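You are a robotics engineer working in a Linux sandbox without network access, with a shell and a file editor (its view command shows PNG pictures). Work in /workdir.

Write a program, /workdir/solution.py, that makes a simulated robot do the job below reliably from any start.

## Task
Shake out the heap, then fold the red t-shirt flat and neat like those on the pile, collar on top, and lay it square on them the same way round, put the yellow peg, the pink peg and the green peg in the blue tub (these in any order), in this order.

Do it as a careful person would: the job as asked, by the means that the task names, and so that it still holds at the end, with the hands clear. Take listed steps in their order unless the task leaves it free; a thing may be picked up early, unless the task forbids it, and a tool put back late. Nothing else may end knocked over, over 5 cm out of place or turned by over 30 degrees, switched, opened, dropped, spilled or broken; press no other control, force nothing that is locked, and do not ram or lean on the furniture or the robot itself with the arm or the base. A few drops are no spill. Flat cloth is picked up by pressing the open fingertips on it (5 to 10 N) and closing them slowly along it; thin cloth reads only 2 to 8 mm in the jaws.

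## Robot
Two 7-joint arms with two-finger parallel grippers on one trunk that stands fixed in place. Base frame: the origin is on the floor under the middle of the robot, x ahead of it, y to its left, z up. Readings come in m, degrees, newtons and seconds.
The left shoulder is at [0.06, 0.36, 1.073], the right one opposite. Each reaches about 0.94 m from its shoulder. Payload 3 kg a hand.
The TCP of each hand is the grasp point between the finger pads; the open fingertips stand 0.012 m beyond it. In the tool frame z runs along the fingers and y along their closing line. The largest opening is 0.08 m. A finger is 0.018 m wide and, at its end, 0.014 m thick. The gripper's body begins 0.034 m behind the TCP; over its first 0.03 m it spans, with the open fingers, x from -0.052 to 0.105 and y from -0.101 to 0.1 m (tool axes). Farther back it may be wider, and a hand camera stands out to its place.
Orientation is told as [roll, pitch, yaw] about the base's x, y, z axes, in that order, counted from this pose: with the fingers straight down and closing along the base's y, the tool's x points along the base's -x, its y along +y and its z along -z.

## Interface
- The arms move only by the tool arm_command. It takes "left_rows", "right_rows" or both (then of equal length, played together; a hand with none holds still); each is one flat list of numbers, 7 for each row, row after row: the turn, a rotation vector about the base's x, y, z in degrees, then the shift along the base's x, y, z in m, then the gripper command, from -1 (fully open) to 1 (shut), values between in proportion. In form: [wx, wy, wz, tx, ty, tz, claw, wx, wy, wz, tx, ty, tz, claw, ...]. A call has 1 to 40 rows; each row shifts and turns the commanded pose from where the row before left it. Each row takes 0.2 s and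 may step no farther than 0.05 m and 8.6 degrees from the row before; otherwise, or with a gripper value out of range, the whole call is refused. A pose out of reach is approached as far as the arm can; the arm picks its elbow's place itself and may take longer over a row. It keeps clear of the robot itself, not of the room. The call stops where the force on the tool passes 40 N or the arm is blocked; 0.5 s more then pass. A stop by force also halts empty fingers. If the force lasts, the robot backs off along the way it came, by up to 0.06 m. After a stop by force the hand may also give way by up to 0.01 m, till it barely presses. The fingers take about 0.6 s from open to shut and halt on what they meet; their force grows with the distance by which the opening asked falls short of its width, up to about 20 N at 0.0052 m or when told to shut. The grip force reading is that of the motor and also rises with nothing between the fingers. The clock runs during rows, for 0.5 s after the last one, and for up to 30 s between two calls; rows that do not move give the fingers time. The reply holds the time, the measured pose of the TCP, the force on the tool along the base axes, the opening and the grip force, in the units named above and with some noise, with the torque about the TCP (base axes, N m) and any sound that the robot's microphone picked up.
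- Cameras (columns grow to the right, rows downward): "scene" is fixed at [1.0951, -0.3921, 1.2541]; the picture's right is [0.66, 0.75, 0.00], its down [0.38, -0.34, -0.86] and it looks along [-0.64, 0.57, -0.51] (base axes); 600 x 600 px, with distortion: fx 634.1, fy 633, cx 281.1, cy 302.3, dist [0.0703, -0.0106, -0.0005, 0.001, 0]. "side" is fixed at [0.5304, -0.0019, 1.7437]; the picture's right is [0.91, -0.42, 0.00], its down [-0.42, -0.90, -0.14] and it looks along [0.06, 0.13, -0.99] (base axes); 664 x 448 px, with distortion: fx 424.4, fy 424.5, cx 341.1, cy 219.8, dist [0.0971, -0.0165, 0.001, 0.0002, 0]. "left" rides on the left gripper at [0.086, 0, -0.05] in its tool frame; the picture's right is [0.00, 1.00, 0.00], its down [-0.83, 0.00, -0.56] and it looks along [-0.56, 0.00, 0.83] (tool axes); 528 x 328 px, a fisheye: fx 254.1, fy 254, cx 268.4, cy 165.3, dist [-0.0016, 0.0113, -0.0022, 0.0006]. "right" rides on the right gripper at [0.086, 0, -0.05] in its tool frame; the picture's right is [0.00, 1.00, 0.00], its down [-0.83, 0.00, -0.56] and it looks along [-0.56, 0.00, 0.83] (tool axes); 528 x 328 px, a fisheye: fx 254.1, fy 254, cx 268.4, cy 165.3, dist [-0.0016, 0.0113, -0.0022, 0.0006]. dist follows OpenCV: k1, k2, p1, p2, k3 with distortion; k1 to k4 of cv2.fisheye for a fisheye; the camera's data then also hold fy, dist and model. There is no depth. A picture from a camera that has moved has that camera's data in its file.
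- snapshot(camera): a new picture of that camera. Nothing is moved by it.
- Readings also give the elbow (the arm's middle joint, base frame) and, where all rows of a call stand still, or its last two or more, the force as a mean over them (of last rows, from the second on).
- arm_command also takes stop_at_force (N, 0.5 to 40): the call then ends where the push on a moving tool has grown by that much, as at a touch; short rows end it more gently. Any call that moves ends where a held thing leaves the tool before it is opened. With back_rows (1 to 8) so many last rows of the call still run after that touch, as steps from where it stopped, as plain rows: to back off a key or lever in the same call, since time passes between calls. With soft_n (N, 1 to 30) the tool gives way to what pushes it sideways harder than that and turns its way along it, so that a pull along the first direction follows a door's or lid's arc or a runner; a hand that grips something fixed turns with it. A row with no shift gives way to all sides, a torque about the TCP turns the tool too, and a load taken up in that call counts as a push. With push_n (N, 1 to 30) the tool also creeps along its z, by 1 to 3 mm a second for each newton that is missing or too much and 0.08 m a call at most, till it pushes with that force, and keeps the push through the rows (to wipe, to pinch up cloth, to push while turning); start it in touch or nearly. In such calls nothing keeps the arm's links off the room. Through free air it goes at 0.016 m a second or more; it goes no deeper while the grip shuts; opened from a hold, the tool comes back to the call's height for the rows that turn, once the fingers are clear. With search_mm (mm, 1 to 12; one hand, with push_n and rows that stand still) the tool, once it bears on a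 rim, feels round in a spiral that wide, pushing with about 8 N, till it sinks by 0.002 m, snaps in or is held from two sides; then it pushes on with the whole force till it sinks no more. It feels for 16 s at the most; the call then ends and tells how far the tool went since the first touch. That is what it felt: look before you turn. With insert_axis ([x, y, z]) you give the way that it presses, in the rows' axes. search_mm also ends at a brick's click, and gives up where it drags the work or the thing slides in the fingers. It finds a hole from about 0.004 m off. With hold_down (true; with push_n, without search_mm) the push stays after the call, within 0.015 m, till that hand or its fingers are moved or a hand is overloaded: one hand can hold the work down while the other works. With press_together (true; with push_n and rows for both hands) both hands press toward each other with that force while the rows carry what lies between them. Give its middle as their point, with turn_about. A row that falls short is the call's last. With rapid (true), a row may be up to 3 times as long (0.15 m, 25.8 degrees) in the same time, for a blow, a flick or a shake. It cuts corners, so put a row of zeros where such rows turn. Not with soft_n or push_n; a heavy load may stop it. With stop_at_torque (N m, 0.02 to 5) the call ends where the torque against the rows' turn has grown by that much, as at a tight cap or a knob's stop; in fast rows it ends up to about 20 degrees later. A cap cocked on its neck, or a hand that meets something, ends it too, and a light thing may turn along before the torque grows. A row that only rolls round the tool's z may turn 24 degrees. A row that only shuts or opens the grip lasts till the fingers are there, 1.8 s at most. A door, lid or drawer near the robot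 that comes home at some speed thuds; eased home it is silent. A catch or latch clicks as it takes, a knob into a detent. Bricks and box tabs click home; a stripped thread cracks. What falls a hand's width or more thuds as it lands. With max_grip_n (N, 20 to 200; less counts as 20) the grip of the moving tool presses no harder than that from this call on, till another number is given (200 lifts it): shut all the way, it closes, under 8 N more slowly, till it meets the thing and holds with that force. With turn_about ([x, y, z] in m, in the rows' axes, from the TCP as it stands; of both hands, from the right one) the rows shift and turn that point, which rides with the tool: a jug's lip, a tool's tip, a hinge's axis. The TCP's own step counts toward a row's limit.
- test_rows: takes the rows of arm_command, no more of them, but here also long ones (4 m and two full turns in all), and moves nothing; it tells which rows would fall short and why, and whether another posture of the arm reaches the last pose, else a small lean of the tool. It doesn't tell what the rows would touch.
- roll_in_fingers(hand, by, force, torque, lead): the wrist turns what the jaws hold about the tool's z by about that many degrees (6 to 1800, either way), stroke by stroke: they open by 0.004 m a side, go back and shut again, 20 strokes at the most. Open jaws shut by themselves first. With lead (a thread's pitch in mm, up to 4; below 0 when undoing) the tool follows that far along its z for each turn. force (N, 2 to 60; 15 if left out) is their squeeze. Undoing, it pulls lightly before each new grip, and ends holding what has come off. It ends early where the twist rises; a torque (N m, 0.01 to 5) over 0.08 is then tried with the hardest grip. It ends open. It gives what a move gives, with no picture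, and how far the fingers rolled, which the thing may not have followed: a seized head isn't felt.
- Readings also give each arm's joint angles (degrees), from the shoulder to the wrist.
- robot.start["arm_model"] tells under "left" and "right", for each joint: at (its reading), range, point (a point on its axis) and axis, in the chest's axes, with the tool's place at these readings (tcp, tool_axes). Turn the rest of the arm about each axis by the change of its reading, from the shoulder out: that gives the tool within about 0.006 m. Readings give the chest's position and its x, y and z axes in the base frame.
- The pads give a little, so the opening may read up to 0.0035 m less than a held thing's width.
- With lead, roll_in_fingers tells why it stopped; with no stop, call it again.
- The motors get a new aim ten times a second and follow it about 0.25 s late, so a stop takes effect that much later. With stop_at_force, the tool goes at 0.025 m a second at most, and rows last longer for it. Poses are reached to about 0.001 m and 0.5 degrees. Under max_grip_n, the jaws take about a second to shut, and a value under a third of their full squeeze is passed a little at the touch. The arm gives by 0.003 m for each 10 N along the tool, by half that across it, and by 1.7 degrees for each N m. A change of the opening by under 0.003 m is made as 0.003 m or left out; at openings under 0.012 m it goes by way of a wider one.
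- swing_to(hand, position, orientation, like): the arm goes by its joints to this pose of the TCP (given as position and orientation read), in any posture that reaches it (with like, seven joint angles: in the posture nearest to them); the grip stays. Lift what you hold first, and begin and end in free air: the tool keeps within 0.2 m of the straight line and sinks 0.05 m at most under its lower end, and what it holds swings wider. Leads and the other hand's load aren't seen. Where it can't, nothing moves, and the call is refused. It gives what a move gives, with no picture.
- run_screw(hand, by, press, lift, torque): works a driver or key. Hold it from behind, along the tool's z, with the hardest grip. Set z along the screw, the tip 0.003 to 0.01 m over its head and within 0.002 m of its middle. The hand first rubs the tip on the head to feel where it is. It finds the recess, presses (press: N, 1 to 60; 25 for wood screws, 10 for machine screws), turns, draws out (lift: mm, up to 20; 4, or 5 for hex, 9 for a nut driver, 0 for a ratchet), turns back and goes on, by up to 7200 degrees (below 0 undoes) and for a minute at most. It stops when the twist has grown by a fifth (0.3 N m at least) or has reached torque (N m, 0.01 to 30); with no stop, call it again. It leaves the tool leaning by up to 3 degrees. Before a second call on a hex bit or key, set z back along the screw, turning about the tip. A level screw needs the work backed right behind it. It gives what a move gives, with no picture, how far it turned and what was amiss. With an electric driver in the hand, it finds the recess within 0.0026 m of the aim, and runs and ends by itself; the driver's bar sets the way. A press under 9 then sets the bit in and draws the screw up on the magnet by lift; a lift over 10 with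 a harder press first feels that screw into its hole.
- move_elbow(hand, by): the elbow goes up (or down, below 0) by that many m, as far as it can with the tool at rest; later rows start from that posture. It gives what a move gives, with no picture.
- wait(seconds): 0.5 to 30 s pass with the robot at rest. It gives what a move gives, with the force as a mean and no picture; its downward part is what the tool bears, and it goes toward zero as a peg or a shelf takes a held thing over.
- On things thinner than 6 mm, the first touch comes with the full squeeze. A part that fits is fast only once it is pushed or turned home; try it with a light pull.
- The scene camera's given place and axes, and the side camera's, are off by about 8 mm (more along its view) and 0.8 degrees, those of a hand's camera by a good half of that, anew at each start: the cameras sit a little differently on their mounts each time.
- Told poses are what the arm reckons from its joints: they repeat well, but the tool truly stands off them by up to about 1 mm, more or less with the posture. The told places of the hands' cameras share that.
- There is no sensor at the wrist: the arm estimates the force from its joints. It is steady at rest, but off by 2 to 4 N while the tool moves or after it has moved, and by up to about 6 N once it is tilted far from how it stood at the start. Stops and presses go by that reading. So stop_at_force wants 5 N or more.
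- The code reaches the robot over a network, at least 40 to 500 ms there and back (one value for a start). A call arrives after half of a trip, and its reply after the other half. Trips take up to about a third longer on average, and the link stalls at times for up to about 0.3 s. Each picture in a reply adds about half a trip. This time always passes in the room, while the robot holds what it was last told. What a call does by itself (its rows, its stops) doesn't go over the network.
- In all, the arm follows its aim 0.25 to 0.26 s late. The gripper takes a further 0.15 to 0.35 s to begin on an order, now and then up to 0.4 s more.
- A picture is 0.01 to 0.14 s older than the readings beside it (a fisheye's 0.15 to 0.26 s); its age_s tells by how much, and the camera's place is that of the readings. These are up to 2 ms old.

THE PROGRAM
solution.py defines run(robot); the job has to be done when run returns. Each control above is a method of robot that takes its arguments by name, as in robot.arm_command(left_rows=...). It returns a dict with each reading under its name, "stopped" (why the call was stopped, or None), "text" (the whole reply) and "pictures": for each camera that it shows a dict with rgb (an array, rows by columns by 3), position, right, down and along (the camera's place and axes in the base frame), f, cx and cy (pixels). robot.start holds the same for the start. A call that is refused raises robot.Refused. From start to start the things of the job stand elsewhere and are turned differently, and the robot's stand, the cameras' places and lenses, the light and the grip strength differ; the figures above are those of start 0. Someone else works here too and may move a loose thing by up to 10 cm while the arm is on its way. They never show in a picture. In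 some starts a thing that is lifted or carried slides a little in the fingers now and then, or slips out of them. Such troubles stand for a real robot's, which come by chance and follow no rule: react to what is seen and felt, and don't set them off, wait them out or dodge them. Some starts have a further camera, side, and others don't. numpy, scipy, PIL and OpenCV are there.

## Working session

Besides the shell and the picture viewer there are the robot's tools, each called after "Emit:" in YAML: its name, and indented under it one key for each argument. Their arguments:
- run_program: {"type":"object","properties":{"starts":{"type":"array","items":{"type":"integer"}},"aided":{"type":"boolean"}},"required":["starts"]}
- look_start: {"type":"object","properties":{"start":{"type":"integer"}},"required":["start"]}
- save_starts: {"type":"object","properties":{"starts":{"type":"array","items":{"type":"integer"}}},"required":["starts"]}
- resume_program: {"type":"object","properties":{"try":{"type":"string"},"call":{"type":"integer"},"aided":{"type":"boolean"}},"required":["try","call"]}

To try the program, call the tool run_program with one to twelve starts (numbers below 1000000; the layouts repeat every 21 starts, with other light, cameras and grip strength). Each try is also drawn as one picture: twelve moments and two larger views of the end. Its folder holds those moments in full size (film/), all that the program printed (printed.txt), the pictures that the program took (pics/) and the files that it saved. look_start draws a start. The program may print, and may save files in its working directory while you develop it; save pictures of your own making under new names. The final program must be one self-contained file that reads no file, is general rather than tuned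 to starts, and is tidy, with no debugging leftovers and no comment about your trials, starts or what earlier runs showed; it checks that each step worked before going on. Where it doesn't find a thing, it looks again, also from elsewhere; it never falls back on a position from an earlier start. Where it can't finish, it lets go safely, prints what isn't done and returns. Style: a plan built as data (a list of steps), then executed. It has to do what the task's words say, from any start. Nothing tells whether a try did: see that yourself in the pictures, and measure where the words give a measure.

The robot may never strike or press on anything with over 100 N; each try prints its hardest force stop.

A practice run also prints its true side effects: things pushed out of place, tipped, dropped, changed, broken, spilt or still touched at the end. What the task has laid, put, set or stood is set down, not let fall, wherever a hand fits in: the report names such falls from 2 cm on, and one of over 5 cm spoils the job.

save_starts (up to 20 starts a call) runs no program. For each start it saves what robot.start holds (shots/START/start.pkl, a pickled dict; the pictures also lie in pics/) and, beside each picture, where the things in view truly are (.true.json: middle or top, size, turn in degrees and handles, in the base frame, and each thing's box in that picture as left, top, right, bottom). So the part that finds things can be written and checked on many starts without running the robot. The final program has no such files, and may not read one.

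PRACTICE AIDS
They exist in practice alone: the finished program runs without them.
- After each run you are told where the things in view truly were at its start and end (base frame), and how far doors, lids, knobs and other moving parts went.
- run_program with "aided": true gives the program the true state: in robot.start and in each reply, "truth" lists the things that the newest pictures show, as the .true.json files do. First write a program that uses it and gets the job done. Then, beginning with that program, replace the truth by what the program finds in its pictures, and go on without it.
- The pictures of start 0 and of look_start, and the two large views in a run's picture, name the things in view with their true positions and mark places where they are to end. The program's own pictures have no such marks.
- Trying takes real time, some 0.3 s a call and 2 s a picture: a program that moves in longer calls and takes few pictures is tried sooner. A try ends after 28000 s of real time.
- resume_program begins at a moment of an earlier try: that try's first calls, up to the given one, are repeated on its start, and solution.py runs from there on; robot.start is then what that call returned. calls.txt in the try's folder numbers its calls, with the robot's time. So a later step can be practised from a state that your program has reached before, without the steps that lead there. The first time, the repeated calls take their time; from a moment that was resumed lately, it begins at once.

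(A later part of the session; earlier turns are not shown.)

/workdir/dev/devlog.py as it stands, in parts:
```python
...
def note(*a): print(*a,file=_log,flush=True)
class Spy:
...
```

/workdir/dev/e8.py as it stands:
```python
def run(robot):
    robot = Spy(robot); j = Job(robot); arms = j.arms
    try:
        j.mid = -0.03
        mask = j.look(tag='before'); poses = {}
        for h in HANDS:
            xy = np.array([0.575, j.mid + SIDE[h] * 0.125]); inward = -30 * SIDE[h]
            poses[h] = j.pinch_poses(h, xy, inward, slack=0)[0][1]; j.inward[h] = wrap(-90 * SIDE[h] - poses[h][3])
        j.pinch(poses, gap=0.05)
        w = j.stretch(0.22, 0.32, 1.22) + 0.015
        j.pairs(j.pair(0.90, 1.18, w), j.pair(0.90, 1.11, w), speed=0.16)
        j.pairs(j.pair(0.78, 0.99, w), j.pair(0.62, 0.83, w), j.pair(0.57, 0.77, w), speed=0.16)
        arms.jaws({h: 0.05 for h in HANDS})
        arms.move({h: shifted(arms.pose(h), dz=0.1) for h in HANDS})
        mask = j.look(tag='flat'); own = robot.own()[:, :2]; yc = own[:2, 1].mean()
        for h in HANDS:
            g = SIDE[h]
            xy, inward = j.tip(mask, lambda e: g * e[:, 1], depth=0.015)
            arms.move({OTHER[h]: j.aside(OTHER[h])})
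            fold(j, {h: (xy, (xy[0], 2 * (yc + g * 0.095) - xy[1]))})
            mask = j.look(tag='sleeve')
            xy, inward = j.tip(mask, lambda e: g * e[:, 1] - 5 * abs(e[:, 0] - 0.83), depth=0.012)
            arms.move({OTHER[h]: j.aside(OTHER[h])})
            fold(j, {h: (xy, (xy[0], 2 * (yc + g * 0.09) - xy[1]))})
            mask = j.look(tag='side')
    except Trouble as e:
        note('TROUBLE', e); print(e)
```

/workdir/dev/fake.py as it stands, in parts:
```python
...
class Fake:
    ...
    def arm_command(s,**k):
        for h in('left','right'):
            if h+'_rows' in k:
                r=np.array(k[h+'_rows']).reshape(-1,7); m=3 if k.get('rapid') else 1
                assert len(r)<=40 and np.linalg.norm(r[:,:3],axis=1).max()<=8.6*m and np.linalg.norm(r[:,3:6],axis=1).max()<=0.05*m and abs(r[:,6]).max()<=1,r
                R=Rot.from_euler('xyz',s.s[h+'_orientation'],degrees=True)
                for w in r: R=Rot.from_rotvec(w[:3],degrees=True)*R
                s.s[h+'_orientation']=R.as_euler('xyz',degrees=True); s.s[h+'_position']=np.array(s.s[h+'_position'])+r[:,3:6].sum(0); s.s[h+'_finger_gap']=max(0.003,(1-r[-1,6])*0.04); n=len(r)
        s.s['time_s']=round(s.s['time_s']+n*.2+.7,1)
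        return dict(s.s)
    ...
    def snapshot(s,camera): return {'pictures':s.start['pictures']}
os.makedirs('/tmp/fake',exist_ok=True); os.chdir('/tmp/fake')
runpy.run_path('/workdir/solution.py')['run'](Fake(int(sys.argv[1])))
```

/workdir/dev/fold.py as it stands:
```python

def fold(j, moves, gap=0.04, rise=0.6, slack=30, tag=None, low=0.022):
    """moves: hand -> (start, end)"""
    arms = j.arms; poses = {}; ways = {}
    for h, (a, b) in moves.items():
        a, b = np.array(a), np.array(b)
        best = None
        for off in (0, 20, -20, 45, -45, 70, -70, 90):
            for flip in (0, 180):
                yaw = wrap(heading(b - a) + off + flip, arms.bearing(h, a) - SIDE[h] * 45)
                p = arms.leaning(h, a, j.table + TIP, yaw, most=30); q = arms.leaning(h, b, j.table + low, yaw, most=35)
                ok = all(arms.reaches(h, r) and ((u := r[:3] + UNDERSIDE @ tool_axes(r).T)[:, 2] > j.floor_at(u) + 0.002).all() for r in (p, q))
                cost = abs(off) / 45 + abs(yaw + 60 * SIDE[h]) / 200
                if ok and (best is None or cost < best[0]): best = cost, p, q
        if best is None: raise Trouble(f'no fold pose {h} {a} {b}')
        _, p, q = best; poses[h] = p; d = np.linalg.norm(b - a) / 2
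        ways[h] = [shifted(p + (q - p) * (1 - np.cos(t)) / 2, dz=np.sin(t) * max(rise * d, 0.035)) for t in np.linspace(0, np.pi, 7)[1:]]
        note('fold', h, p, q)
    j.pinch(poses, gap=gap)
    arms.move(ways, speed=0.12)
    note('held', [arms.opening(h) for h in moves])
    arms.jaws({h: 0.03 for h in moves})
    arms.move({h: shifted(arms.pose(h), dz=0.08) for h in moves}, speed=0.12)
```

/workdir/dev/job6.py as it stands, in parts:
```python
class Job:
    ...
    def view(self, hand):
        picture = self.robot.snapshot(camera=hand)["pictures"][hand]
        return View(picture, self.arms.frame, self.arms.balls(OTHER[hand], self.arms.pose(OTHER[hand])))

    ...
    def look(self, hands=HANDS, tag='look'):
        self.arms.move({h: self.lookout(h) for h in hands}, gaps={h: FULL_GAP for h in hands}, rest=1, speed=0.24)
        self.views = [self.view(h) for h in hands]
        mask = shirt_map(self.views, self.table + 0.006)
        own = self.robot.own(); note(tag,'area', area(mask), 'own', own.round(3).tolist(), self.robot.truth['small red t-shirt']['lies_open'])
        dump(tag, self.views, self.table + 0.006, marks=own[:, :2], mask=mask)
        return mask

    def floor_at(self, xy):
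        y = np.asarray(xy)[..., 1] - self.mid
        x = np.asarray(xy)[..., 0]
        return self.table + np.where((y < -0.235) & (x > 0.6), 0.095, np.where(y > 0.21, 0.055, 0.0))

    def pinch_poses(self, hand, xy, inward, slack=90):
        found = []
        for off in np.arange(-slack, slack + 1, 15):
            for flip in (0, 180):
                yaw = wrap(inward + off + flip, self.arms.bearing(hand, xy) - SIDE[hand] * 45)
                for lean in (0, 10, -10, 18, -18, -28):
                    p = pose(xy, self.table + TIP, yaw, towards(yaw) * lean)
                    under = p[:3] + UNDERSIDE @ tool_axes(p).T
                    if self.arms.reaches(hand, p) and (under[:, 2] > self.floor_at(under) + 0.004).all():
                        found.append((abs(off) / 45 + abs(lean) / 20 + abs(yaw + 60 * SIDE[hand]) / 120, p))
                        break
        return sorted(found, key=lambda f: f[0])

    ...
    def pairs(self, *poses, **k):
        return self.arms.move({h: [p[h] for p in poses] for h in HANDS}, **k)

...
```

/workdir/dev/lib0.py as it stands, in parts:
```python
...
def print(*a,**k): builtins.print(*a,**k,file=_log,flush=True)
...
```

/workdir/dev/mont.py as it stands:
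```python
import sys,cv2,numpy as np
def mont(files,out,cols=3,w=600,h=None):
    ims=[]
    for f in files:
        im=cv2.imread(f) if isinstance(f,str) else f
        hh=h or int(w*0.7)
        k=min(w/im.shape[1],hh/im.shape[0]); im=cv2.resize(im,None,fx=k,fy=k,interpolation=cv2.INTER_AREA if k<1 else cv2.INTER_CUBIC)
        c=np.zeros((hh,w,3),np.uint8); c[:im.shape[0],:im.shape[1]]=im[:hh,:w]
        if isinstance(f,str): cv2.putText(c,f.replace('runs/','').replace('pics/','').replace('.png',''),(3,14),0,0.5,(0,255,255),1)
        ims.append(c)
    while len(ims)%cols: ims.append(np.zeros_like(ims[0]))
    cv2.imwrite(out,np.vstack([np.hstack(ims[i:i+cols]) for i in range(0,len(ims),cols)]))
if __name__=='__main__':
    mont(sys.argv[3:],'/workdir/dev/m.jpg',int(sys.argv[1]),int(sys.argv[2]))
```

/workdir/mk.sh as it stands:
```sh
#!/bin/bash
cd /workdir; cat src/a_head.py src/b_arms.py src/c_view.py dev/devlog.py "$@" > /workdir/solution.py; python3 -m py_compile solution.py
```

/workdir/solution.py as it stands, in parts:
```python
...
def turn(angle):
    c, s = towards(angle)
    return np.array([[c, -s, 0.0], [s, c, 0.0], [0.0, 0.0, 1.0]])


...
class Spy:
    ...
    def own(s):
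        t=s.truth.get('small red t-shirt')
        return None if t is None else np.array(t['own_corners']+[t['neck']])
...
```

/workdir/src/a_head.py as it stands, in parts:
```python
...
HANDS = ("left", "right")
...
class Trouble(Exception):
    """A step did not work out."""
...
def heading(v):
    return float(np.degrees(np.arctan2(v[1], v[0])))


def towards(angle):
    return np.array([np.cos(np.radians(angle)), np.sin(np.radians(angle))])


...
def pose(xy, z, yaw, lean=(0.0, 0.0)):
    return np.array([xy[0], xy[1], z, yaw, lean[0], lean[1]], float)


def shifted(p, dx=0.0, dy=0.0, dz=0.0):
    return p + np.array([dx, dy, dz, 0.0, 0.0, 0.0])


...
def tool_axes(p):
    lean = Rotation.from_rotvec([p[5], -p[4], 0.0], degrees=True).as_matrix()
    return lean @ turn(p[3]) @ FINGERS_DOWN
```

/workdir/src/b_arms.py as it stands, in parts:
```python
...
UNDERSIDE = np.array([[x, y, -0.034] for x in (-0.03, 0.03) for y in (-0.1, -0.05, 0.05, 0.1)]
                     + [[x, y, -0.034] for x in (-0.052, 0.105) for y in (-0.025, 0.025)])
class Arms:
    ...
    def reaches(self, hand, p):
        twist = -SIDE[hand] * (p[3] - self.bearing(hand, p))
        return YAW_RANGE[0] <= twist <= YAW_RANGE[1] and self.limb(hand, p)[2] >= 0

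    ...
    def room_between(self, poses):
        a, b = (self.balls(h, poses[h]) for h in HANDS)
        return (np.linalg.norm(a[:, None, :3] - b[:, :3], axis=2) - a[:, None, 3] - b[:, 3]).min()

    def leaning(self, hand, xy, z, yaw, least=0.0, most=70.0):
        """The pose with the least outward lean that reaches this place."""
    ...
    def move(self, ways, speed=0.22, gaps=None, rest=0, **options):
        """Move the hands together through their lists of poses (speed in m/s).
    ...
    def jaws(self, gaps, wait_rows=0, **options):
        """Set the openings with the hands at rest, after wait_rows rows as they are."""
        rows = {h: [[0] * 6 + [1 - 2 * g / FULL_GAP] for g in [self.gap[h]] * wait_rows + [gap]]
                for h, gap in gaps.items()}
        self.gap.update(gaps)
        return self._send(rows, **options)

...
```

View /workdir/dev/m.jpg

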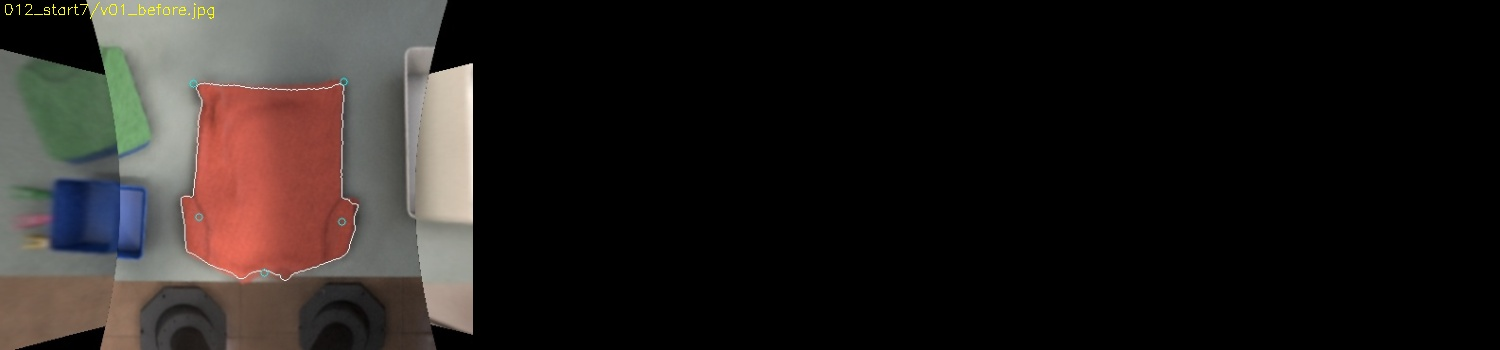

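```bash
cd /workdir && cat > dev/fake2.py <<'E'
"""dry run from a dumped look: fake2.py runs/011_start7 v02_flat"""
import pickle,sys,json,runpy,os,re,numpy as np
sys.argv,args=[sys.argv[0]],sys.argv[1:]
src=open('/workdir/dev/fake.py').read(); exec(src[:src.index("os.makedirs")])
d=os.path.abspath(args[0]); n=int(re.search(r'start(\d+)',d).group(1))
f=Fake(n%21 if n>39 else n); views=pickle.load(open(f'{d}/{args[1]}.pkl','rb'))['views']
f.start['pictures']=dict(f.start['pictures'],left=views[0],right=views[-1])
k=int(args[1][1:3])-1; line=[l for l in open(d+'/log.txt') if ' area ' in l][k]; own=eval(line[line.index('[['):line.rindex(']]')+2])
f.start['truth'][0].update(own_corners=own[:4],neck=own[4])
ys=[(v['position'][1]) for v in views]; mid=np.mean(ys)
for h,g in(('left',1),('right',-1)): f.s[h+'_position']=f.start[h+'_position']=np.array([0.68,mid+0.2*g,1.17]); f.s[h+'_orientation']=f.start[h+'_orientation']=np.array([0,0,-90.*g])
os.makedirs('/tmp/fake',exist_ok=True); os.chdir('/tmp/fake')
runpy.run_path('/workdir/solution.py')['run'](f)
E
python3 - <<'E'
s=open('/workdir/dev/job6.py').read()
a=s.index("    def floor_at"); b=s.index("    def pinch_poses")
s=s[:a]+'''    def floor_at(self, xy):
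        xy = np.asarray(xy)[..., :2]; y = xy[..., 1] - self.mid; x = xy[..., 0]
        t = self.robot.truth['blue tub']; local = (xy - t['centre'][:2]) @ turn(t['yaw'])[:2, :2]
        tub = (abs(local) < np.array([0.075, 0.085])).all(axis=-1)
        return self.table + np.where((y < -0.26) & (x > 0.6), 0.095, np.where(tub, 0.055, np.where((y > 0.2) & (x > 0.73), 0.045, 0.0)))

'''+s[b:]
open('/workdir/dev/job6.py','w').write(s)
E
sed -i 's/slack=0)/slack=45)/' dev/e8.py
./mk.sh dev/job6.py dev/fold.py dev/e8.py; python3 dev/fake2.py runs/011_start7 v02_flat; grep -v '^  #' /tmp/fake/log.txt | cut -c1-200; sed -n 3,4p /tmp/fake/log.txt | cut -c1-200
```

```text
no fold pose left [0.677 0.142] [ 0.677 -0.009]
before area 0.126664 own [[0.923, 0.13, 0.742], [0.926, -0.187, 0.742], [0.63, -0.184, 0.741], [0.641, 0.118, 0.741], [0.523, -0.019, 0.742]] 0.18
stretched 0.29000000000000004 [[0.923, 0.13, 0.742], [0.926, -0.187, 0.742], [0.63, -0.184, 0.741], [0.641, 0.118, 0.741], [0.523, -0.019, 0.742]]
flat area 0.126664 own [[0.923, 0.13, 0.742], [0.926, -0.187, 0.742], [0.63, -0.184, 0.741], [0.641, 0.118, 0.741], [0.523, -0.019, 0.742]] 0.18
TROUBLE no fold pose left [0.677 0.142] [ 0.677 -0.009]
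  #4 t=4.0 w=0  L[0.575 0.095 0.764][  0   0 -30]F[0. 0. 0.] 50.0mm 0.1N R[ 0.575 -0.155  0.764][ 0  0 30]F[0. 0. 0.] 50.0mm 0.1N  
  #5 t=5.9 w=0 {'push_n': 7} L[0.575 0.095 0.764][  0   0 -30]F[0. 0. 0.] 3.0mm 0.1N R[ 0.575 -0.155  0.764][ 0  0 30]F[0. 0. 0.] 3.0mm 0.1N  
```

```bash
cd /workdir && python3 - <<'E'
s=open('/workdir/dev/fold.py').read()
a=s.index("        best = None"); b=s.index("        _, p, q = best")
s=s[:a]+'''        best = None
        for cost, p in j.pinch_poses(h, a, heading(b - a) + across):
            q = arms.leaning(h, b, j.table + low, p[3], most=35)
            if arms.reaches(h, q) and ((u := q[:3] + UNDERSIDE @ tool_axes(q).T)[:, 2] > j.floor_at(u) + 0.002).all():
                best = cost, p, q; break
        if best is None: raise Trouble(f'no fold pose {h} {a} {b}')
'''+s[b:]
s=s.replace("slack=30, tag=None,","across=0,")
open('/workdir/dev/fold.py','w').write(s)
E
./mk.sh dev/job6.py dev/fold.py dev/e8.py; python3 dev/fake2.py runs/011_start7 v02_flat; grep -v '^  #' /tmp/fake/log.txt | cut -c1-160
```

```text
before area 0.126664 own [[0.923, 0.13, 0.742], [0.926, -0.187, 0.742], [0.63, -0.184, 0.741], [0.641, 0.118, 0.741], [0.523, -0.019, 0.742]] 0.18
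stretched 0.29000000000000004 [[0.923, 0.13, 0.742], [0.926, -0.187, 0.742], [0.63, -0.184, 0.741], [0.641, 0.118, 0.741], [0.523, -0.019, 0.742]]
flat area 0.126664 own [[0.923, 0.13, 0.742], [0.926, -0.187, 0.742], [0.63, -0.184, 0.741], [0.641, 0.118, 0.741], [0.523, -0.019, 0.742]] 0.18
fold left [  0.677   0.142   0.752 -90.     -0.     10.   ] [  0.677  -0.009   0.762 -90.      0.     -0.   ]
held [0.003]
sleeve area 0.126664 own [[0.923, 0.13, 0.742], [0.926, -0.187, 0.742], [0.63, -0.184, 0.741], [0.641, 0.118, 0.741], [0.523, -0.019, 0.742]] 0.18
fold left [   0.829    0.108    0.752 -135.      19.799   19.799] [   0.829    0.015    0.762 -135.      18.247   -8.189]
held [0.003]
side area 0.126664 own [[0.923, 0.13, 0.742], [0.926, -0.187, 0.742], [0.63, -0.184, 0.741], [0.641, 0.118, 0.741], [0.523, -0.019, 0.742]] 0.18
fold right [  0.654  -0.204   0.752  90.     -0.    -28.   ] [ 0.654 -0.043  0.762 90.     0.     0.   ]
held [0.003]
sleeve area 0.126664 own [[0.923, 0.13, 0.742], [0.926, -0.187, 0.742], [0.63, -0.184, 0.741], [0.641, 0.118, 0.741], [0.523, -0.019, 0.742]] 0.18
fold right [ 0.83  -0.172  0.752 90.     0.    10.   ] [ 0.83  -0.065  0.762 90.    11.673  4.471]
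held [0.003]
side area 0.126664 own [[0.923, 0.13, 0.742], [0.926, -0.187, 0.742], [0.63, -0.184, 0.741], [0.641, 0.118, 0.741], [0.523, -0.019, 0.742]] 0.18
```

Emit:
resume_program:
  try: "011_start7"
  call: 58
  aided: true

```text
start 7: the program ran to its end; ended at 304 s after 52 calls; force stops 0; side effects: none; picture: runs/013_start7/film.png
truly, at the start (base frame, m): small red t-shirt middle [0.77, -0.037, 0.775], its own corners (two of the hem, then the upper outer ends) [[0.777, 0.007, 0.741], [0.797, -0.043, 0.742], [0.779, -0.153, 0.741], [0.712, 0.003, 0.741]], the middle of its top edge [0.769, -0.066, 0.797], 18% lying open; yellow peg middle [0.584, 0.42, 0.749], turned -93.0 degrees; peg tub top [0.641, 0.296, 0.744], turned -94.0 degrees; pink peg middle [0.63, 0.442, 0.749], turned -83.0 degrees; green peg middle [0.684, 0.449, 0.749], turned -96.0 degrees; blue tub middle [0.641, 0.296, 0.765], turned -94.0 degrees
truly, at the end (base frame, m): small red t-shirt middle [0.697, -0.046, 0.753], its own corners (two of the hem, then the upper outer ends) [[0.888, 0.04, 0.751], [0.859, -0.1, 0.758], [0.586, -0.121, 0.742], [0.664, 0.005, 0.762]], the middle of its top edge [0.521, -0.035, 0.742], 43% lying open; yellow peg middle [0.584, 0.42, 0.749], turned -93.0 degrees; peg tub top [0.641, 0.296, 0.744], turned -94.0 degrees; pink peg middle [0.63, 0.442, 0.749], turned -83.0 degrees; green peg middle [0.684, 0.449, 0.749], turned -96.0 degrees; blue tub middle [0.641, 0.296, 0.765], turned -94.0 degrees
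```

```bash
cd /workdir; python3 dev/mont.py 3 500 runs/013*/v*.jpg; grep -v "80.0mm" runs/013*/log.txt | cut -c1-200 | tail -42
```

```text
  #6 t=187.7 w=53  L[0.62  0.082 1.217][  1 -15 -30]F[-0.3 -0.4  2.4] 3.2mm 4.2N R[ 0.619 -0.141  1.217][ -2 -14  30]F[ 0.6  2.2 -1.3] 3.7mm 26.4N  
  #7 t=190.2 w=61 {'stop_at_force': 5} L[0.62  0.106 1.216][  1 -15 -30]F[-1.  -4.4  1.1] 3.0mm 3.7N R[ 0.619 -0.165  1.216][ -2 -14  30]F[ 0.7  4.4 -1.1] 3.7mm 25.7N stopped in row 7 (right hand): th
  #8 t=191.5 w=64  L[0.62  0.091 1.22 ][  1 -15 -30]F[-0.9 -0.5  0.3] 2.7mm 3.0N R[ 0.621 -0.151  1.221][ -2 -15  30]F[ 1.6  0.8 -2.1] 3.7mm 26.0N  
  #9 t=194.0 w=72 {'rapid': True} L[0.621 0.091 1.22 ][  1 -15 -30]F[ 0.  -0.2  2.2] 2.7mm 3.7N R[ 0.621 -0.151  1.22 ][ -2 -15  30]F[ 2.   2.  -0.3] 3.7mm 26.4N  
stretched 0.2408 [[0.682, 0.096, 0.853], [0.683, -0.182, 0.878], [0.605, -0.163, 1.125], [0.61, 0.072, 1.089], [0.59, -0.024, 1.171]]
  #10 t=197.5 w=85  L[0.899 0.097 1.111][  8 -34 -32]F[-0.8 -1.8  2.3] 2.7mm 2.7N R[ 0.9   -0.158  1.111][ -9 -29  33]F[ 1.9  4.  -0.8] 3.7mm 25.7N  
  #11 t=202.0 w=100  L[0.57  0.098 0.77 ][  0   0 -30]F[-0.1 -2.7  1.1] 2.7mm 3.1N R[ 0.57  -0.158  0.769][ 0  0 30]F[ 1.6  3.1 -0.2] 3.7mm 25.4N  
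  #12 t=203.8 w=108  L[0.57  0.098 0.77 ][  0   0 -30]F[-0.4 -1.1  0.8] 49.5mm 0.0N R[ 0.57  -0.159  0.769][ 0  0 30]F[ 0.9  0.6 -0.3] 50.0mm 0.0N  
  #13 t=205.3 w=113  L[0.57  0.098 0.87 ][  0   0 -30]F[ 0.2 -0.4  1. ] 49.5mm 0.0N R[ 0.57  -0.159  0.869][ 0  0 30]F[2.4 1.7 0.1] 50.0mm 0.0N  
flat area 0.11925999999999999 own [[0.934, 0.113, 0.742], [0.915, -0.197, 0.749], [0.616, -0.188, 0.741], [0.661, 0.117, 0.75], [0.522, -0.035, 0.742]] 0.81
fold left [  0.664   0.113   0.752 -90.     -0.     10.   ] [  0.664  -0.007   0.762 -90.      0.     -0.   ]
  #18 t=215.4 w=125  L[0.664 0.113 0.764][  0  10 -90]F[-0.8 -0.7  1.6] 39.5mm 0.1N  
  #19 t=222.4 w=157 {'push_n': 7} L[0.665 0.114 0.759][  0  10 -90]F[1.1 0.  6.9] 6.7mm 11.6N  
  #20 t=225.5 w=173  L[ 0.665 -0.006  0.762][  0   0 -90]F[-0.8  1.5  9.7] 6.5mm 9.8N  
held [0.0065]
  #21 t=228.4 w=188  L[ 0.666 -0.006  0.765][  0   0 -90]F[-0.7 -1.3  2.6] 30.0mm 0.1N  
  #22 t=230.2 w=194  L[ 0.664 -0.006  0.838][  0   0 -90]F[-1.3 -1.7  0.6] 30.2mm 0.1N  
sleeve area 0.09301999999999999 own [[0.872, 0.121, 0.742], [0.918, -0.186, 0.749], [0.616, -0.188, 0.741], [0.664, 0.001, 0.764], [0.519, -0.035, 0.742]] 0.65
fold left [   0.834    0.091    0.752 -150.      15.588    9.   ] [   0.834    0.005    0.762 -150.      20.454   -9.374]
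  #27 t=240.9 w=204  L[0.833 0.09  0.764][   0   18 -150]F[-0.1  0.2  0.9] 40.0mm 0.0N  
  #28 t=243.7 w=212 {'push_n': 7} L[0.837 0.091 0.756][   0   18 -150]F[-1.3 -0.7  7. ] 2.7mm 25.8N  
  #29 t=245.8 w=219  L[0.834 0.006 0.762][  18   13 -148]F[-2.   0.5  8.8] 2.5mm 25.8N  
held [0.0025]
  #30 t=248.5 w=227  L[0.834 0.006 0.763][  18   13 -148]F[-1.  -0.6  3.9] 29.5mm 0.1N  
  #31 t=250.3 w=233  L[0.833 0.007 0.838][  18   13 -148]F[-0.1 -0.5  1.1] 29.5mm 0.0N  
side area 0.085224 own [[0.873, 0.044, 0.756], [0.919, -0.181, 0.75], [0.616, -0.188, 0.741], [0.664, 0.005, 0.762], [0.519, -0.035, 0.742]] 0.6
fold right [ 0.58  -0.189  0.752 75.     0.     0.   ] [ 0.58  -0.085  0.762 75.     0.     0.   ]
  #36 t=261.4 w=242  R[ 0.58  -0.19   0.763][ 0  0 75]F[1.1 0.3 0.9] 40.0mm 0.0N  
  #37 t=265.2 w=253 {'push_n': 7} R[ 0.581 -0.189  0.757][ 0  0 75]F[2.  0.  6.5] 4.5mm 25.7N  
  #38 t=268.1 w=263  R[ 0.579 -0.085  0.761][ 0  0 75]F[ 1.5 -2.2  4.1] 4.3mm 26.2N  
held [0.0043]
  #39 t=271.1 w=274  R[ 0.579 -0.084  0.763][ 0  0 75]F[1.8 1.5 0.2] 30.2mm 0.1N  
  #40 t=272.9 w=280  R[ 0.578 -0.086  0.839][ 0  0 75]F[ 1.5  0.5 -0.8] 30.2mm 0.2N  
sleeve area 0.069024 own [[0.89, 0.035, 0.751], [0.866, -0.202, 0.749], [0.591, -0.116, 0.746], [0.664, 0.005, 0.762], [0.521, -0.035, 0.742]] 0.5
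fold right [ 0.83  -0.182  0.752 60.     5.     8.66 ] [ 0.83  -0.082  0.762 60.     9.406  3.396]
  #45 t=283.5 w=291  R[ 0.829 -0.182  0.764][  0 -10  60]F[ 2.5 -0.2  1.2] 40.0mm 0.0N  
  #46 t=290.6 w=325 {'push_n': 7} R[ 0.832 -0.18   0.756][  0 -10  60]F[-1.4  1.1  7. ] 4.5mm 8.3N  
  #47 t=293.2 w=336  R[ 0.83  -0.082  0.76 ][-7 -7 60]F[0.4 0.3 6.2] 4.0mm 6.9N  
held [0.004]
  #48 t=296.2 w=349  R[ 0.83  -0.082  0.761][-6 -7 60]F[0.9 1.5 2.9] 30.0mm 0.1N  
  #49 t=298.0 w=357  R[ 0.829 -0.083  0.837][-6 -7 60]F[ 1.8  1.6 -1.5] 30.2mm 0.0N  
side area 0.059087999999999995 own [[0.888, 0.04, 0.751], [0.859, -0.1, 0.758], [0.586, -0.121, 0.742], [0.664, 0.005, 0.762], [0.521, -0.035, 0.742]] 0.43
```

View /workdir/dev/m.jpg

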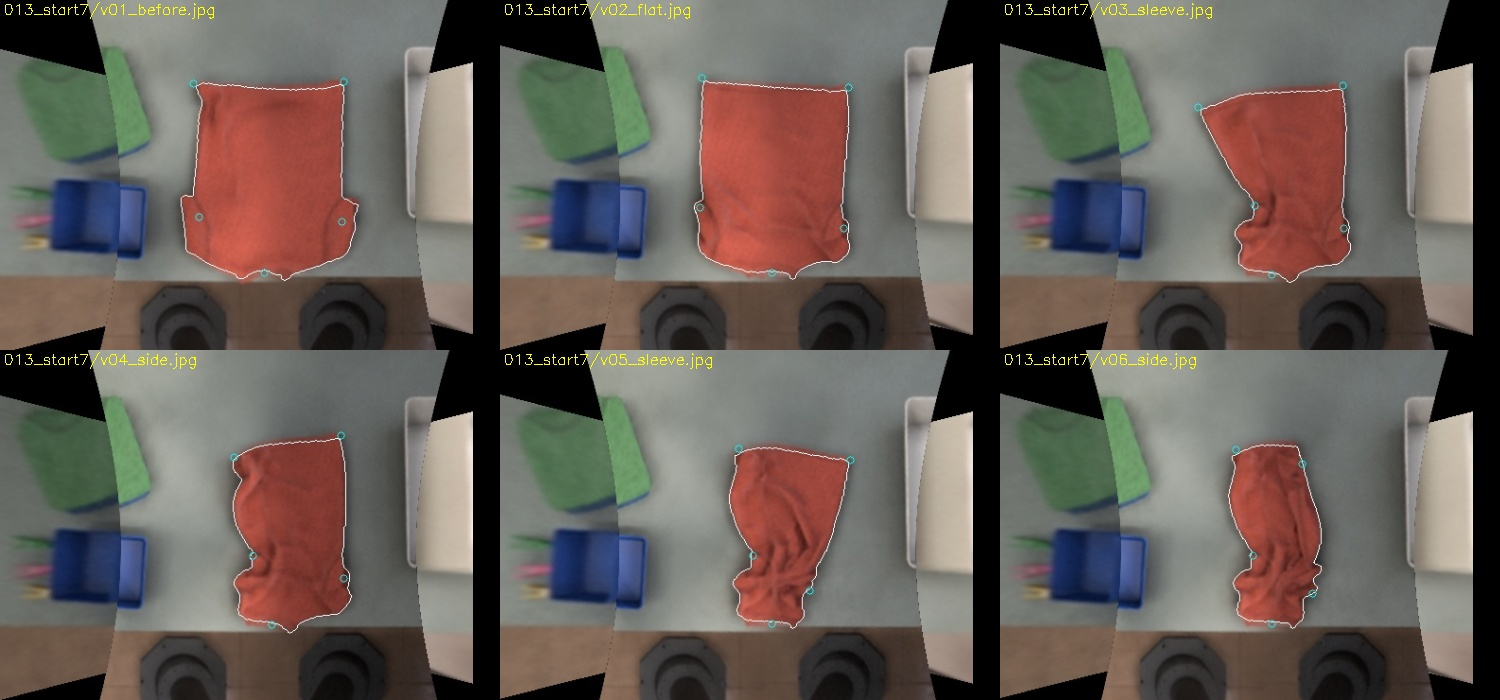

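```bash
cd /workdir; python3 dev/mont.py 4 400 runs/009_start{0,20,7,15}/v0[4]*.jpg runs/009_start{0,20,7,15}/v0[5]*.jpg; grep -E "stretched|flat area" runs/009_start{0,20}/log.txt | cut -c1-220; ls runs/009_start0/film runs/009_start0/pics | head -40
```

```text
runs/009_start0/log.txt:stretched 0.519 [[0.611, 0.165, 1.209], [0.621, -0.077, 1.02], [0.628, -0.397, 1.185], [0.612, -0.005, 0.921], [0.611, -0.25, 1.015]]
runs/009_start0/log.txt:stretched 0.31910000000000005 [[0.611, 0.066, 1.279], [0.573, 0.036, 0.999], [0.642, -0.179, 0.828], [0.626, -0.301, 1.256], [0.616, -0.289, 1.057]]
runs/009_start0/log.txt:flat area 0.10076 own [[0.521, 0.071, 0.751], [0.727, 0.031, 0.742], [0.859, -0.168, 0.741], [0.502, -0.27, 0.735], [0.686, -0.254, 0.742]] 0.7
runs/009_start20/log.txt:stretched 0.47140000000000004 [[0.622, 0.165, 1.194], [0.635, -0.039, 0.996], [0.637, -0.343, 1.18], [0.598, 0.009, 0.921], [0.613, -0.23, 1.022]]
runs/009_start20/log.txt:stretched 0.32000000000000006 [[0.622, 0.091, 1.263], [0.564, 0.05, 1.014], [0.635, -0.107, 0.826], [0.62, -0.261, 1.272], [0.634, -0.256, 1.037]]
runs/009_start20/log.txt:flat area 0.107236 own [[0.505, 0.085, 0.745], [0.7, 0.043, 0.742], [0.857, -0.098, 0.741], [0.495, -0.249, 0.754], [0.723, -0.256, 0.752]] 0.75
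runs/009_start0/film:
00_0s.png
01_15s.png
02_21s.png
03_35s.png
04_40s.png
05_55s.png
06_65s.png
07_81s.png
08_87s.png
09_103s.png
10_113s.png
11_120s.png

runs/009_start0/pics:
000_left.json
000_left.png
000_right.json
000_right.png
000_scene.json
000_scene.png
000_side.json
000_side.png
002_left.json
002_left.png
003_right.json
003_right.png
015_left.json
015_left.png
027_right.json
027_right.png
042_right.json
042_right.png
056_left.json
056_left.png
058_right.json
058_right.png[ WARN:0@0.051] global loadsave.cpp:275 findDecoder imread_('runs/009_start15/v0[5]*.jpg'): can't open/read file: check file path/integrity
Traceback (most recent call last):
  File "/workdir/dev/mont.py", line 14, in <module>
    mont(sys.argv[3:],'/workdir/dev/m.jpg',int(sys.argv[1]),int(sys.argv[2]))
    ~~~~^^^^^^^^^^^^^^^^^^^^^^^^^^^^^^^^^^^^^^^^^^^^^^^^^^^^^^^^^^^^^^^^^^^^^
  File "/workdir/dev/mont.py", line 7, in mont
    k=min(w/im.shape[1],hh/im.shape[0]); im=cv2.resize(im,None,fx=k,fy=k,interpolation=cv2.INTER_AREA if k<1 else cv2.INTER_CUBIC)
            ^^^^^^^^
AttributeError: 'NoneType' object has no attribute 'shape'
```

View /workdir/dev/m.jpg

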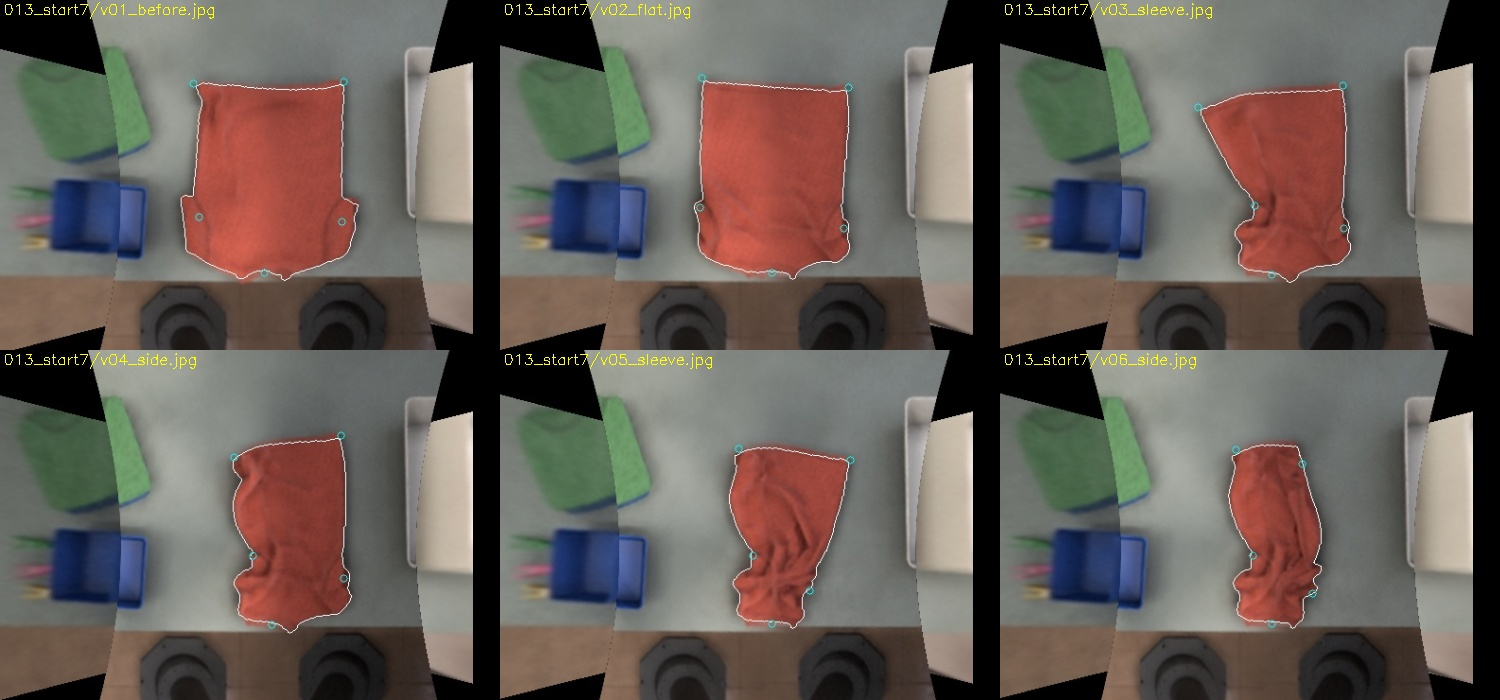

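View /workdir/runs/013_start7/film.png

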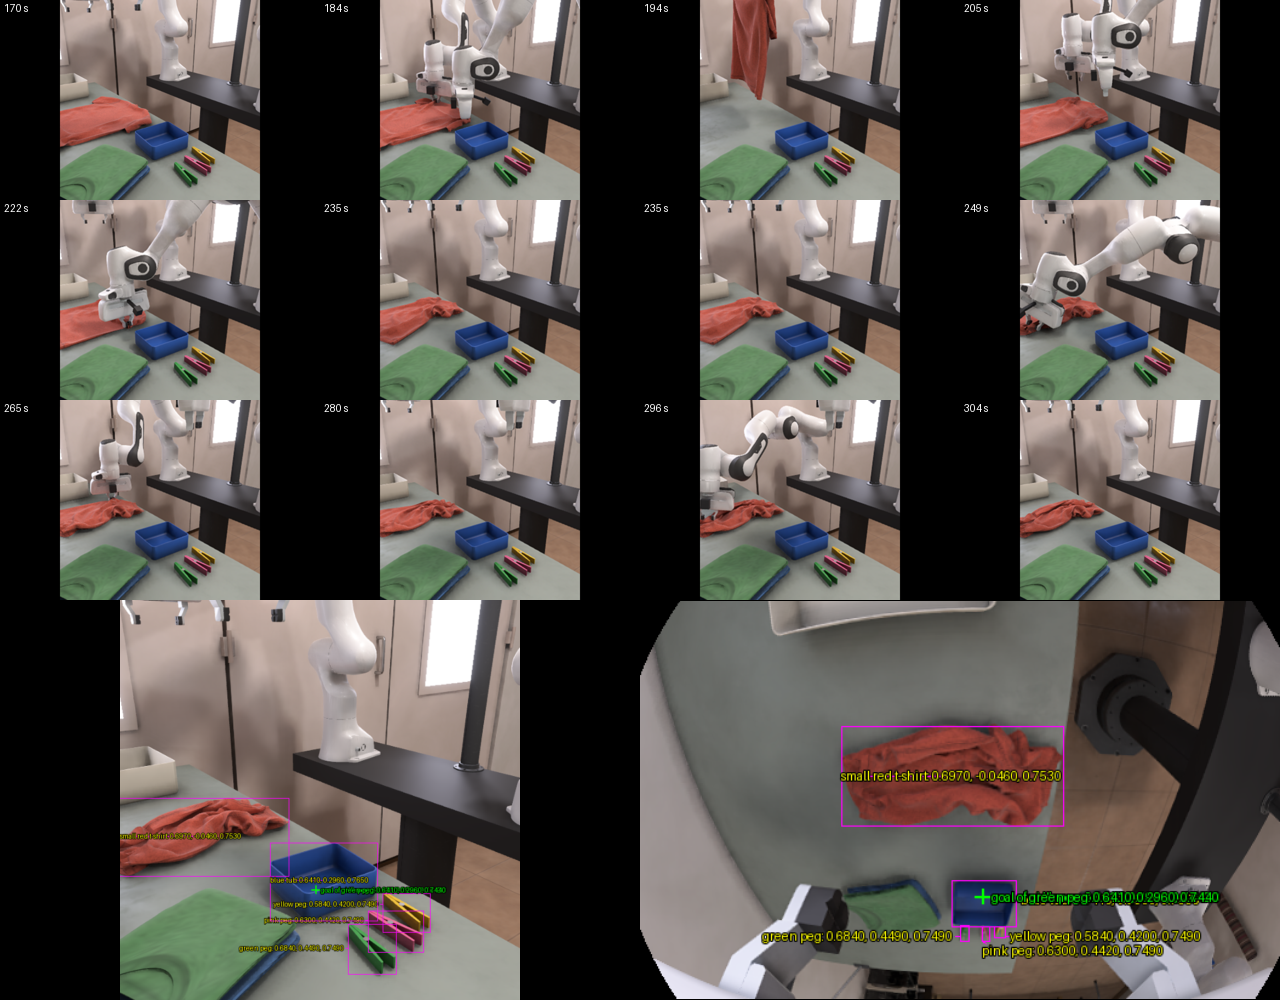

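```bash
cd /workdir; python3 dev/mont.py 4 400 runs/009_start{0,20,7,1}/v04*.jpg runs/009_start{0,20,7,1}/v05*.jpg
```

```text
(no output)
```

View /workdir/dev/m.jpg

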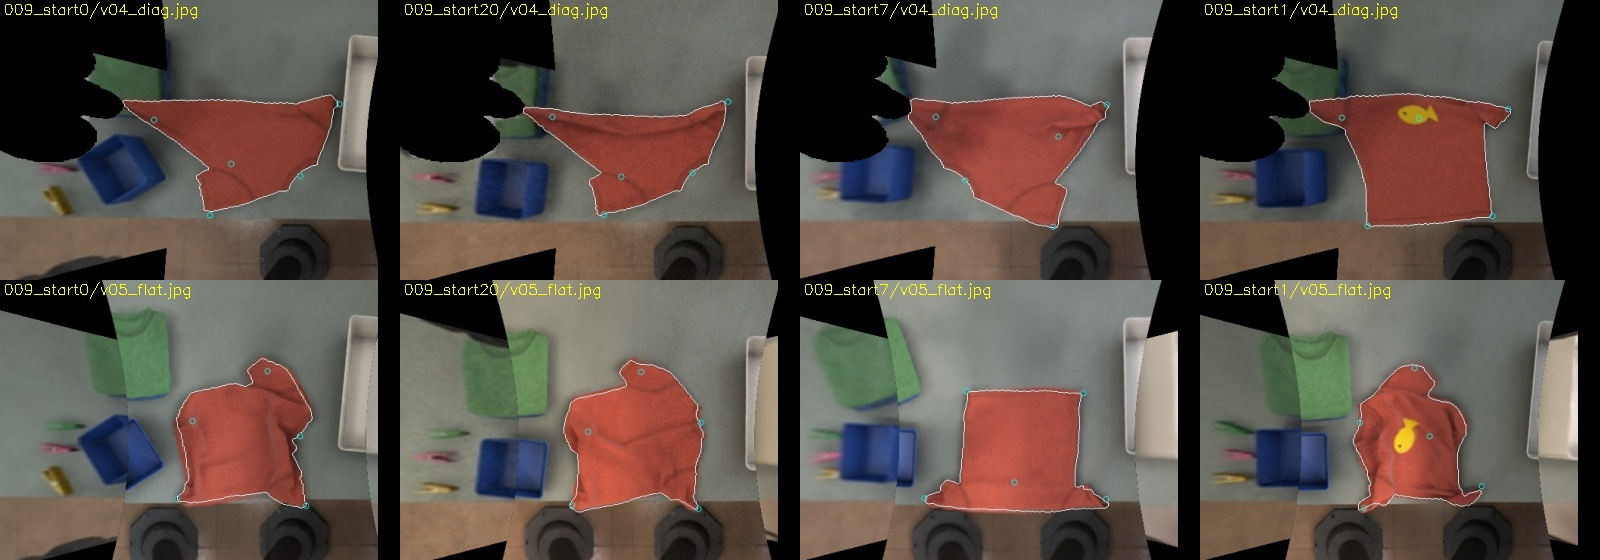

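```bash
cd /workdir && cat > dev/e9.py <<'E'

def arc(p, q, rise, n=8):
    return [shifted(p + (q - p) * (1 - np.cos(t)) / 2, dz=np.sin(t) * rise) for t in np.linspace(0, np.pi, n + 1)[1:]]

def run(robot):
    robot = Spy(robot); j = Job(robot); arms = j.arms; T = 0.74
    try:
        j.mid = -0.03; w = 0.275
        def two(cx, cy, z, ang, least=(0, 0)):
            d = towards(90 + ang) * w / 2
            return {'left': arms.leaning('left', np.array([cx, cy]) + d, z, -91 + ang, least=least[0]), 'right': arms.leaning('right', np.array([cx, cy]) - d, z, -75 + ang, least=least[1])}
        path = [two(0.66, 0.05, 1.24, 45, (15, 15)), two(0.675, 0.16, 1.2, 90, (15, 15)), two(0.675, 0.16, 1.15, 90, (10, 10)), two(0.675, 0.03, 1.02, 90, (10, 10)), two(0.675, -0.14, 0.85, 90, (20, 0)), two(0.675, -0.185, 0.785, 90, (20, 0))]
        note([round(arms.room_between(p), 3) for p in path])
        j.pairs(*path, speed=0.16)
        arms.jaws({h: 0.04 for h in HANDS})
        arms.move({h: shifted(arms.pose(h), dz=0.12) for h in HANDS})
        arms.move({'left': arms.leaning('left', (0.55, 0.1), 1.05, -30), 'right': arms.leaning('right', (0.75, -0.25), 1.05, 50)})
        mask = j.look(tag='sideways')
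    except Trouble as e:
        note('TROUBLE', e); print(e)
E
./mk.sh dev/job6.py dev/e9.py; python3 dev/fake2.py runs/011_start7 v02_flat; cut -c1-160 /tmp/fake/log.txt
```

```text
[np.float64(0.116), np.float64(0.027), np.float64(0.011), np.float64(0.019), np.float64(0.032), np.float64(0.025)]
  #1 t=8.7 w=0  L[ 0.538 -0.012  0.978][ -8 -10   0]F[0. 0. 0.] 80.0mm 0.1N R[ 0.812 -0.013  0.978][  3 -15  15]F[0. 0. 0.] 80.0mm 0.1N  
  #2 t=11.2 w=0  L[ 0.538 -0.185  0.785][-15 -13   1]F[0. 0. 0.] 80.0mm 0.1N R[ 0.812 -0.185  0.785][ 0  0 15]F[0. 0. 0.] 80.0mm 0.1N  
  #3 t=12.1 w=0  L[ 0.538 -0.185  0.785][-15 -13   1]F[0. 0. 0.] 40.0mm 0.1N R[ 0.812 -0.185  0.785][ 0  0 15]F[0. 0. 0.] 40.0mm 0.1N  
  #4 t=13.4 w=0  L[ 0.538 -0.185  0.905][-15 -13   1]F[0. 0. 0.] 40.0mm 0.1N R[ 0.812 -0.185  0.905][ 0  0 15]F[0. 0. 0.] 40.0mm 0.1N  
  #5 t=15.7 w=0  L[0.55 0.1  1.05][  0   0 -30]F[0. 0. 0.] 40.0mm 0.1N R[ 0.75 -0.25  1.05][ 0  0 50]F[0. 0. 0.] 40.0mm 0.1N  
  #6 t=18.2 w=0  L[0.68 0.17 1.17][  0   0 -90]F[0. 0. 0.] 80.0mm 0.1N R[ 0.68 -0.23  1.17][ 0  0 90]F[0. 0. 0.] 80.0mm 0.1N  
sideways area 0.126664 own [[0.923, 0.13, 0.742], [0.926, -0.187, 0.742], [0.63, -0.184, 0.741], [0.641, 0.118, 0.741], [0.523, -0.019, 0.742]] 0.18
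```

Emit:
resume_program:
  try: "011_start7"
  call: 51
  aided: true

```text
start 7: the program ran to its end; ended at 159 s after 1 calls; force stops 0; side effects: child tee is still touched; picture: runs/014_start7/film.png
truly, at the start (base frame, m): small red t-shirt middle [0.77, -0.037, 0.775], its own corners (two of the hem, then the upper outer ends) [[0.777, 0.007, 0.741], [0.797, -0.043, 0.742], [0.779, -0.153, 0.741], [0.712, 0.003, 0.741]], the middle of its top edge [0.769, -0.066, 0.797], 18% lying open; yellow peg middle [0.584, 0.42, 0.749], turned -93.0 degrees; peg tub top [0.641, 0.296, 0.744], turned -94.0 degrees; pink peg middle [0.63, 0.442, 0.749], turned -83.0 degrees; green peg middle [0.684, 0.449, 0.749], turned -96.0 degrees; blue tub middle [0.641, 0.296, 0.765], turned -94.0 degrees
truly, at the end (base frame, m): small red t-shirt middle [0.681, 0.158, 0.973], its own corners (two of the hem, then the upper outer ends) [[0.506, 0.165, 1.162], [0.818, 0.162, 1.188], [0.852, 0.19, 0.841], [0.537, 0.183, 0.842]], the middle of its top edge [0.677, 0.13, 0.779], 14% lying open; yellow peg middle [0.584, 0.42, 0.749], turned -93.0 degrees; peg tub top [0.641, 0.296, 0.744], turned -94.0 degrees; pink peg middle [0.63, 0.442, 0.749], turned -83.0 degrees; green peg middle [0.684, 0.449, 0.749], turned -96.0 degrees; folded green t-shirt middle [0.874, 0.338, 0.771], turned -69.0 degrees
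stopped in row 22 (left hand): the arm was blocked (arm near the other arm); the commanded pose is now the measured one
```

```bash
cd /workdir; python3 dev/mont.py 3 500 runs/014*/v*.jpg runs/014*/film/0[35]*; cat runs/014*/log.txt | cut -c1-200 | tail -42
```

```text
[np.float64(0.116), np.float64(0.027), np.float64(0.011), np.float64(0.019), np.float64(0.032), np.float64(0.025)]
  #1 t=159.0 w=116  L[0.539 0.161 1.17 ][ -5 -11  -1]F[1.6 0.2 0.4] 4.5mm 8.2N R[0.812 0.16  1.172][ 28 -53   1]F[-1.2 -1.1 -1.3] 4.0mm 8.8N stopped in row 22 (left hand): the arm was blocked (arm nea
TROUBLE stopped in row 22 (left hand): the arm was blocked (arm near the other arm); the commanded pose is now the measured one[ WARN:0@0.020] global loadsave.cpp:275 findDecoder imread_('runs/014*/v*.jpg'): can't open/read file: check file path/integrity
Traceback (most recent call last):
  File "/workdir/dev/mont.py", line 14, in <module>
    mont(sys.argv[3:],'/workdir/dev/m.jpg',int(sys.argv[1]),int(sys.argv[2]))
    ~~~~^^^^^^^^^^^^^^^^^^^^^^^^^^^^^^^^^^^^^^^^^^^^^^^^^^^^^^^^^^^^^^^^^^^^^
  File "/workdir/dev/mont.py", line 7, in mont
    k=min(w/im.shape[1],hh/im.shape[0]); im=cv2.resize(im,None,fx=k,fy=k,interpolation=cv2.INTER_AREA if k<1 else cv2.INTER_CUBIC)
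            ^^^^^^^^
AttributeError: 'NoneType' object has no attribute 'shape'
```

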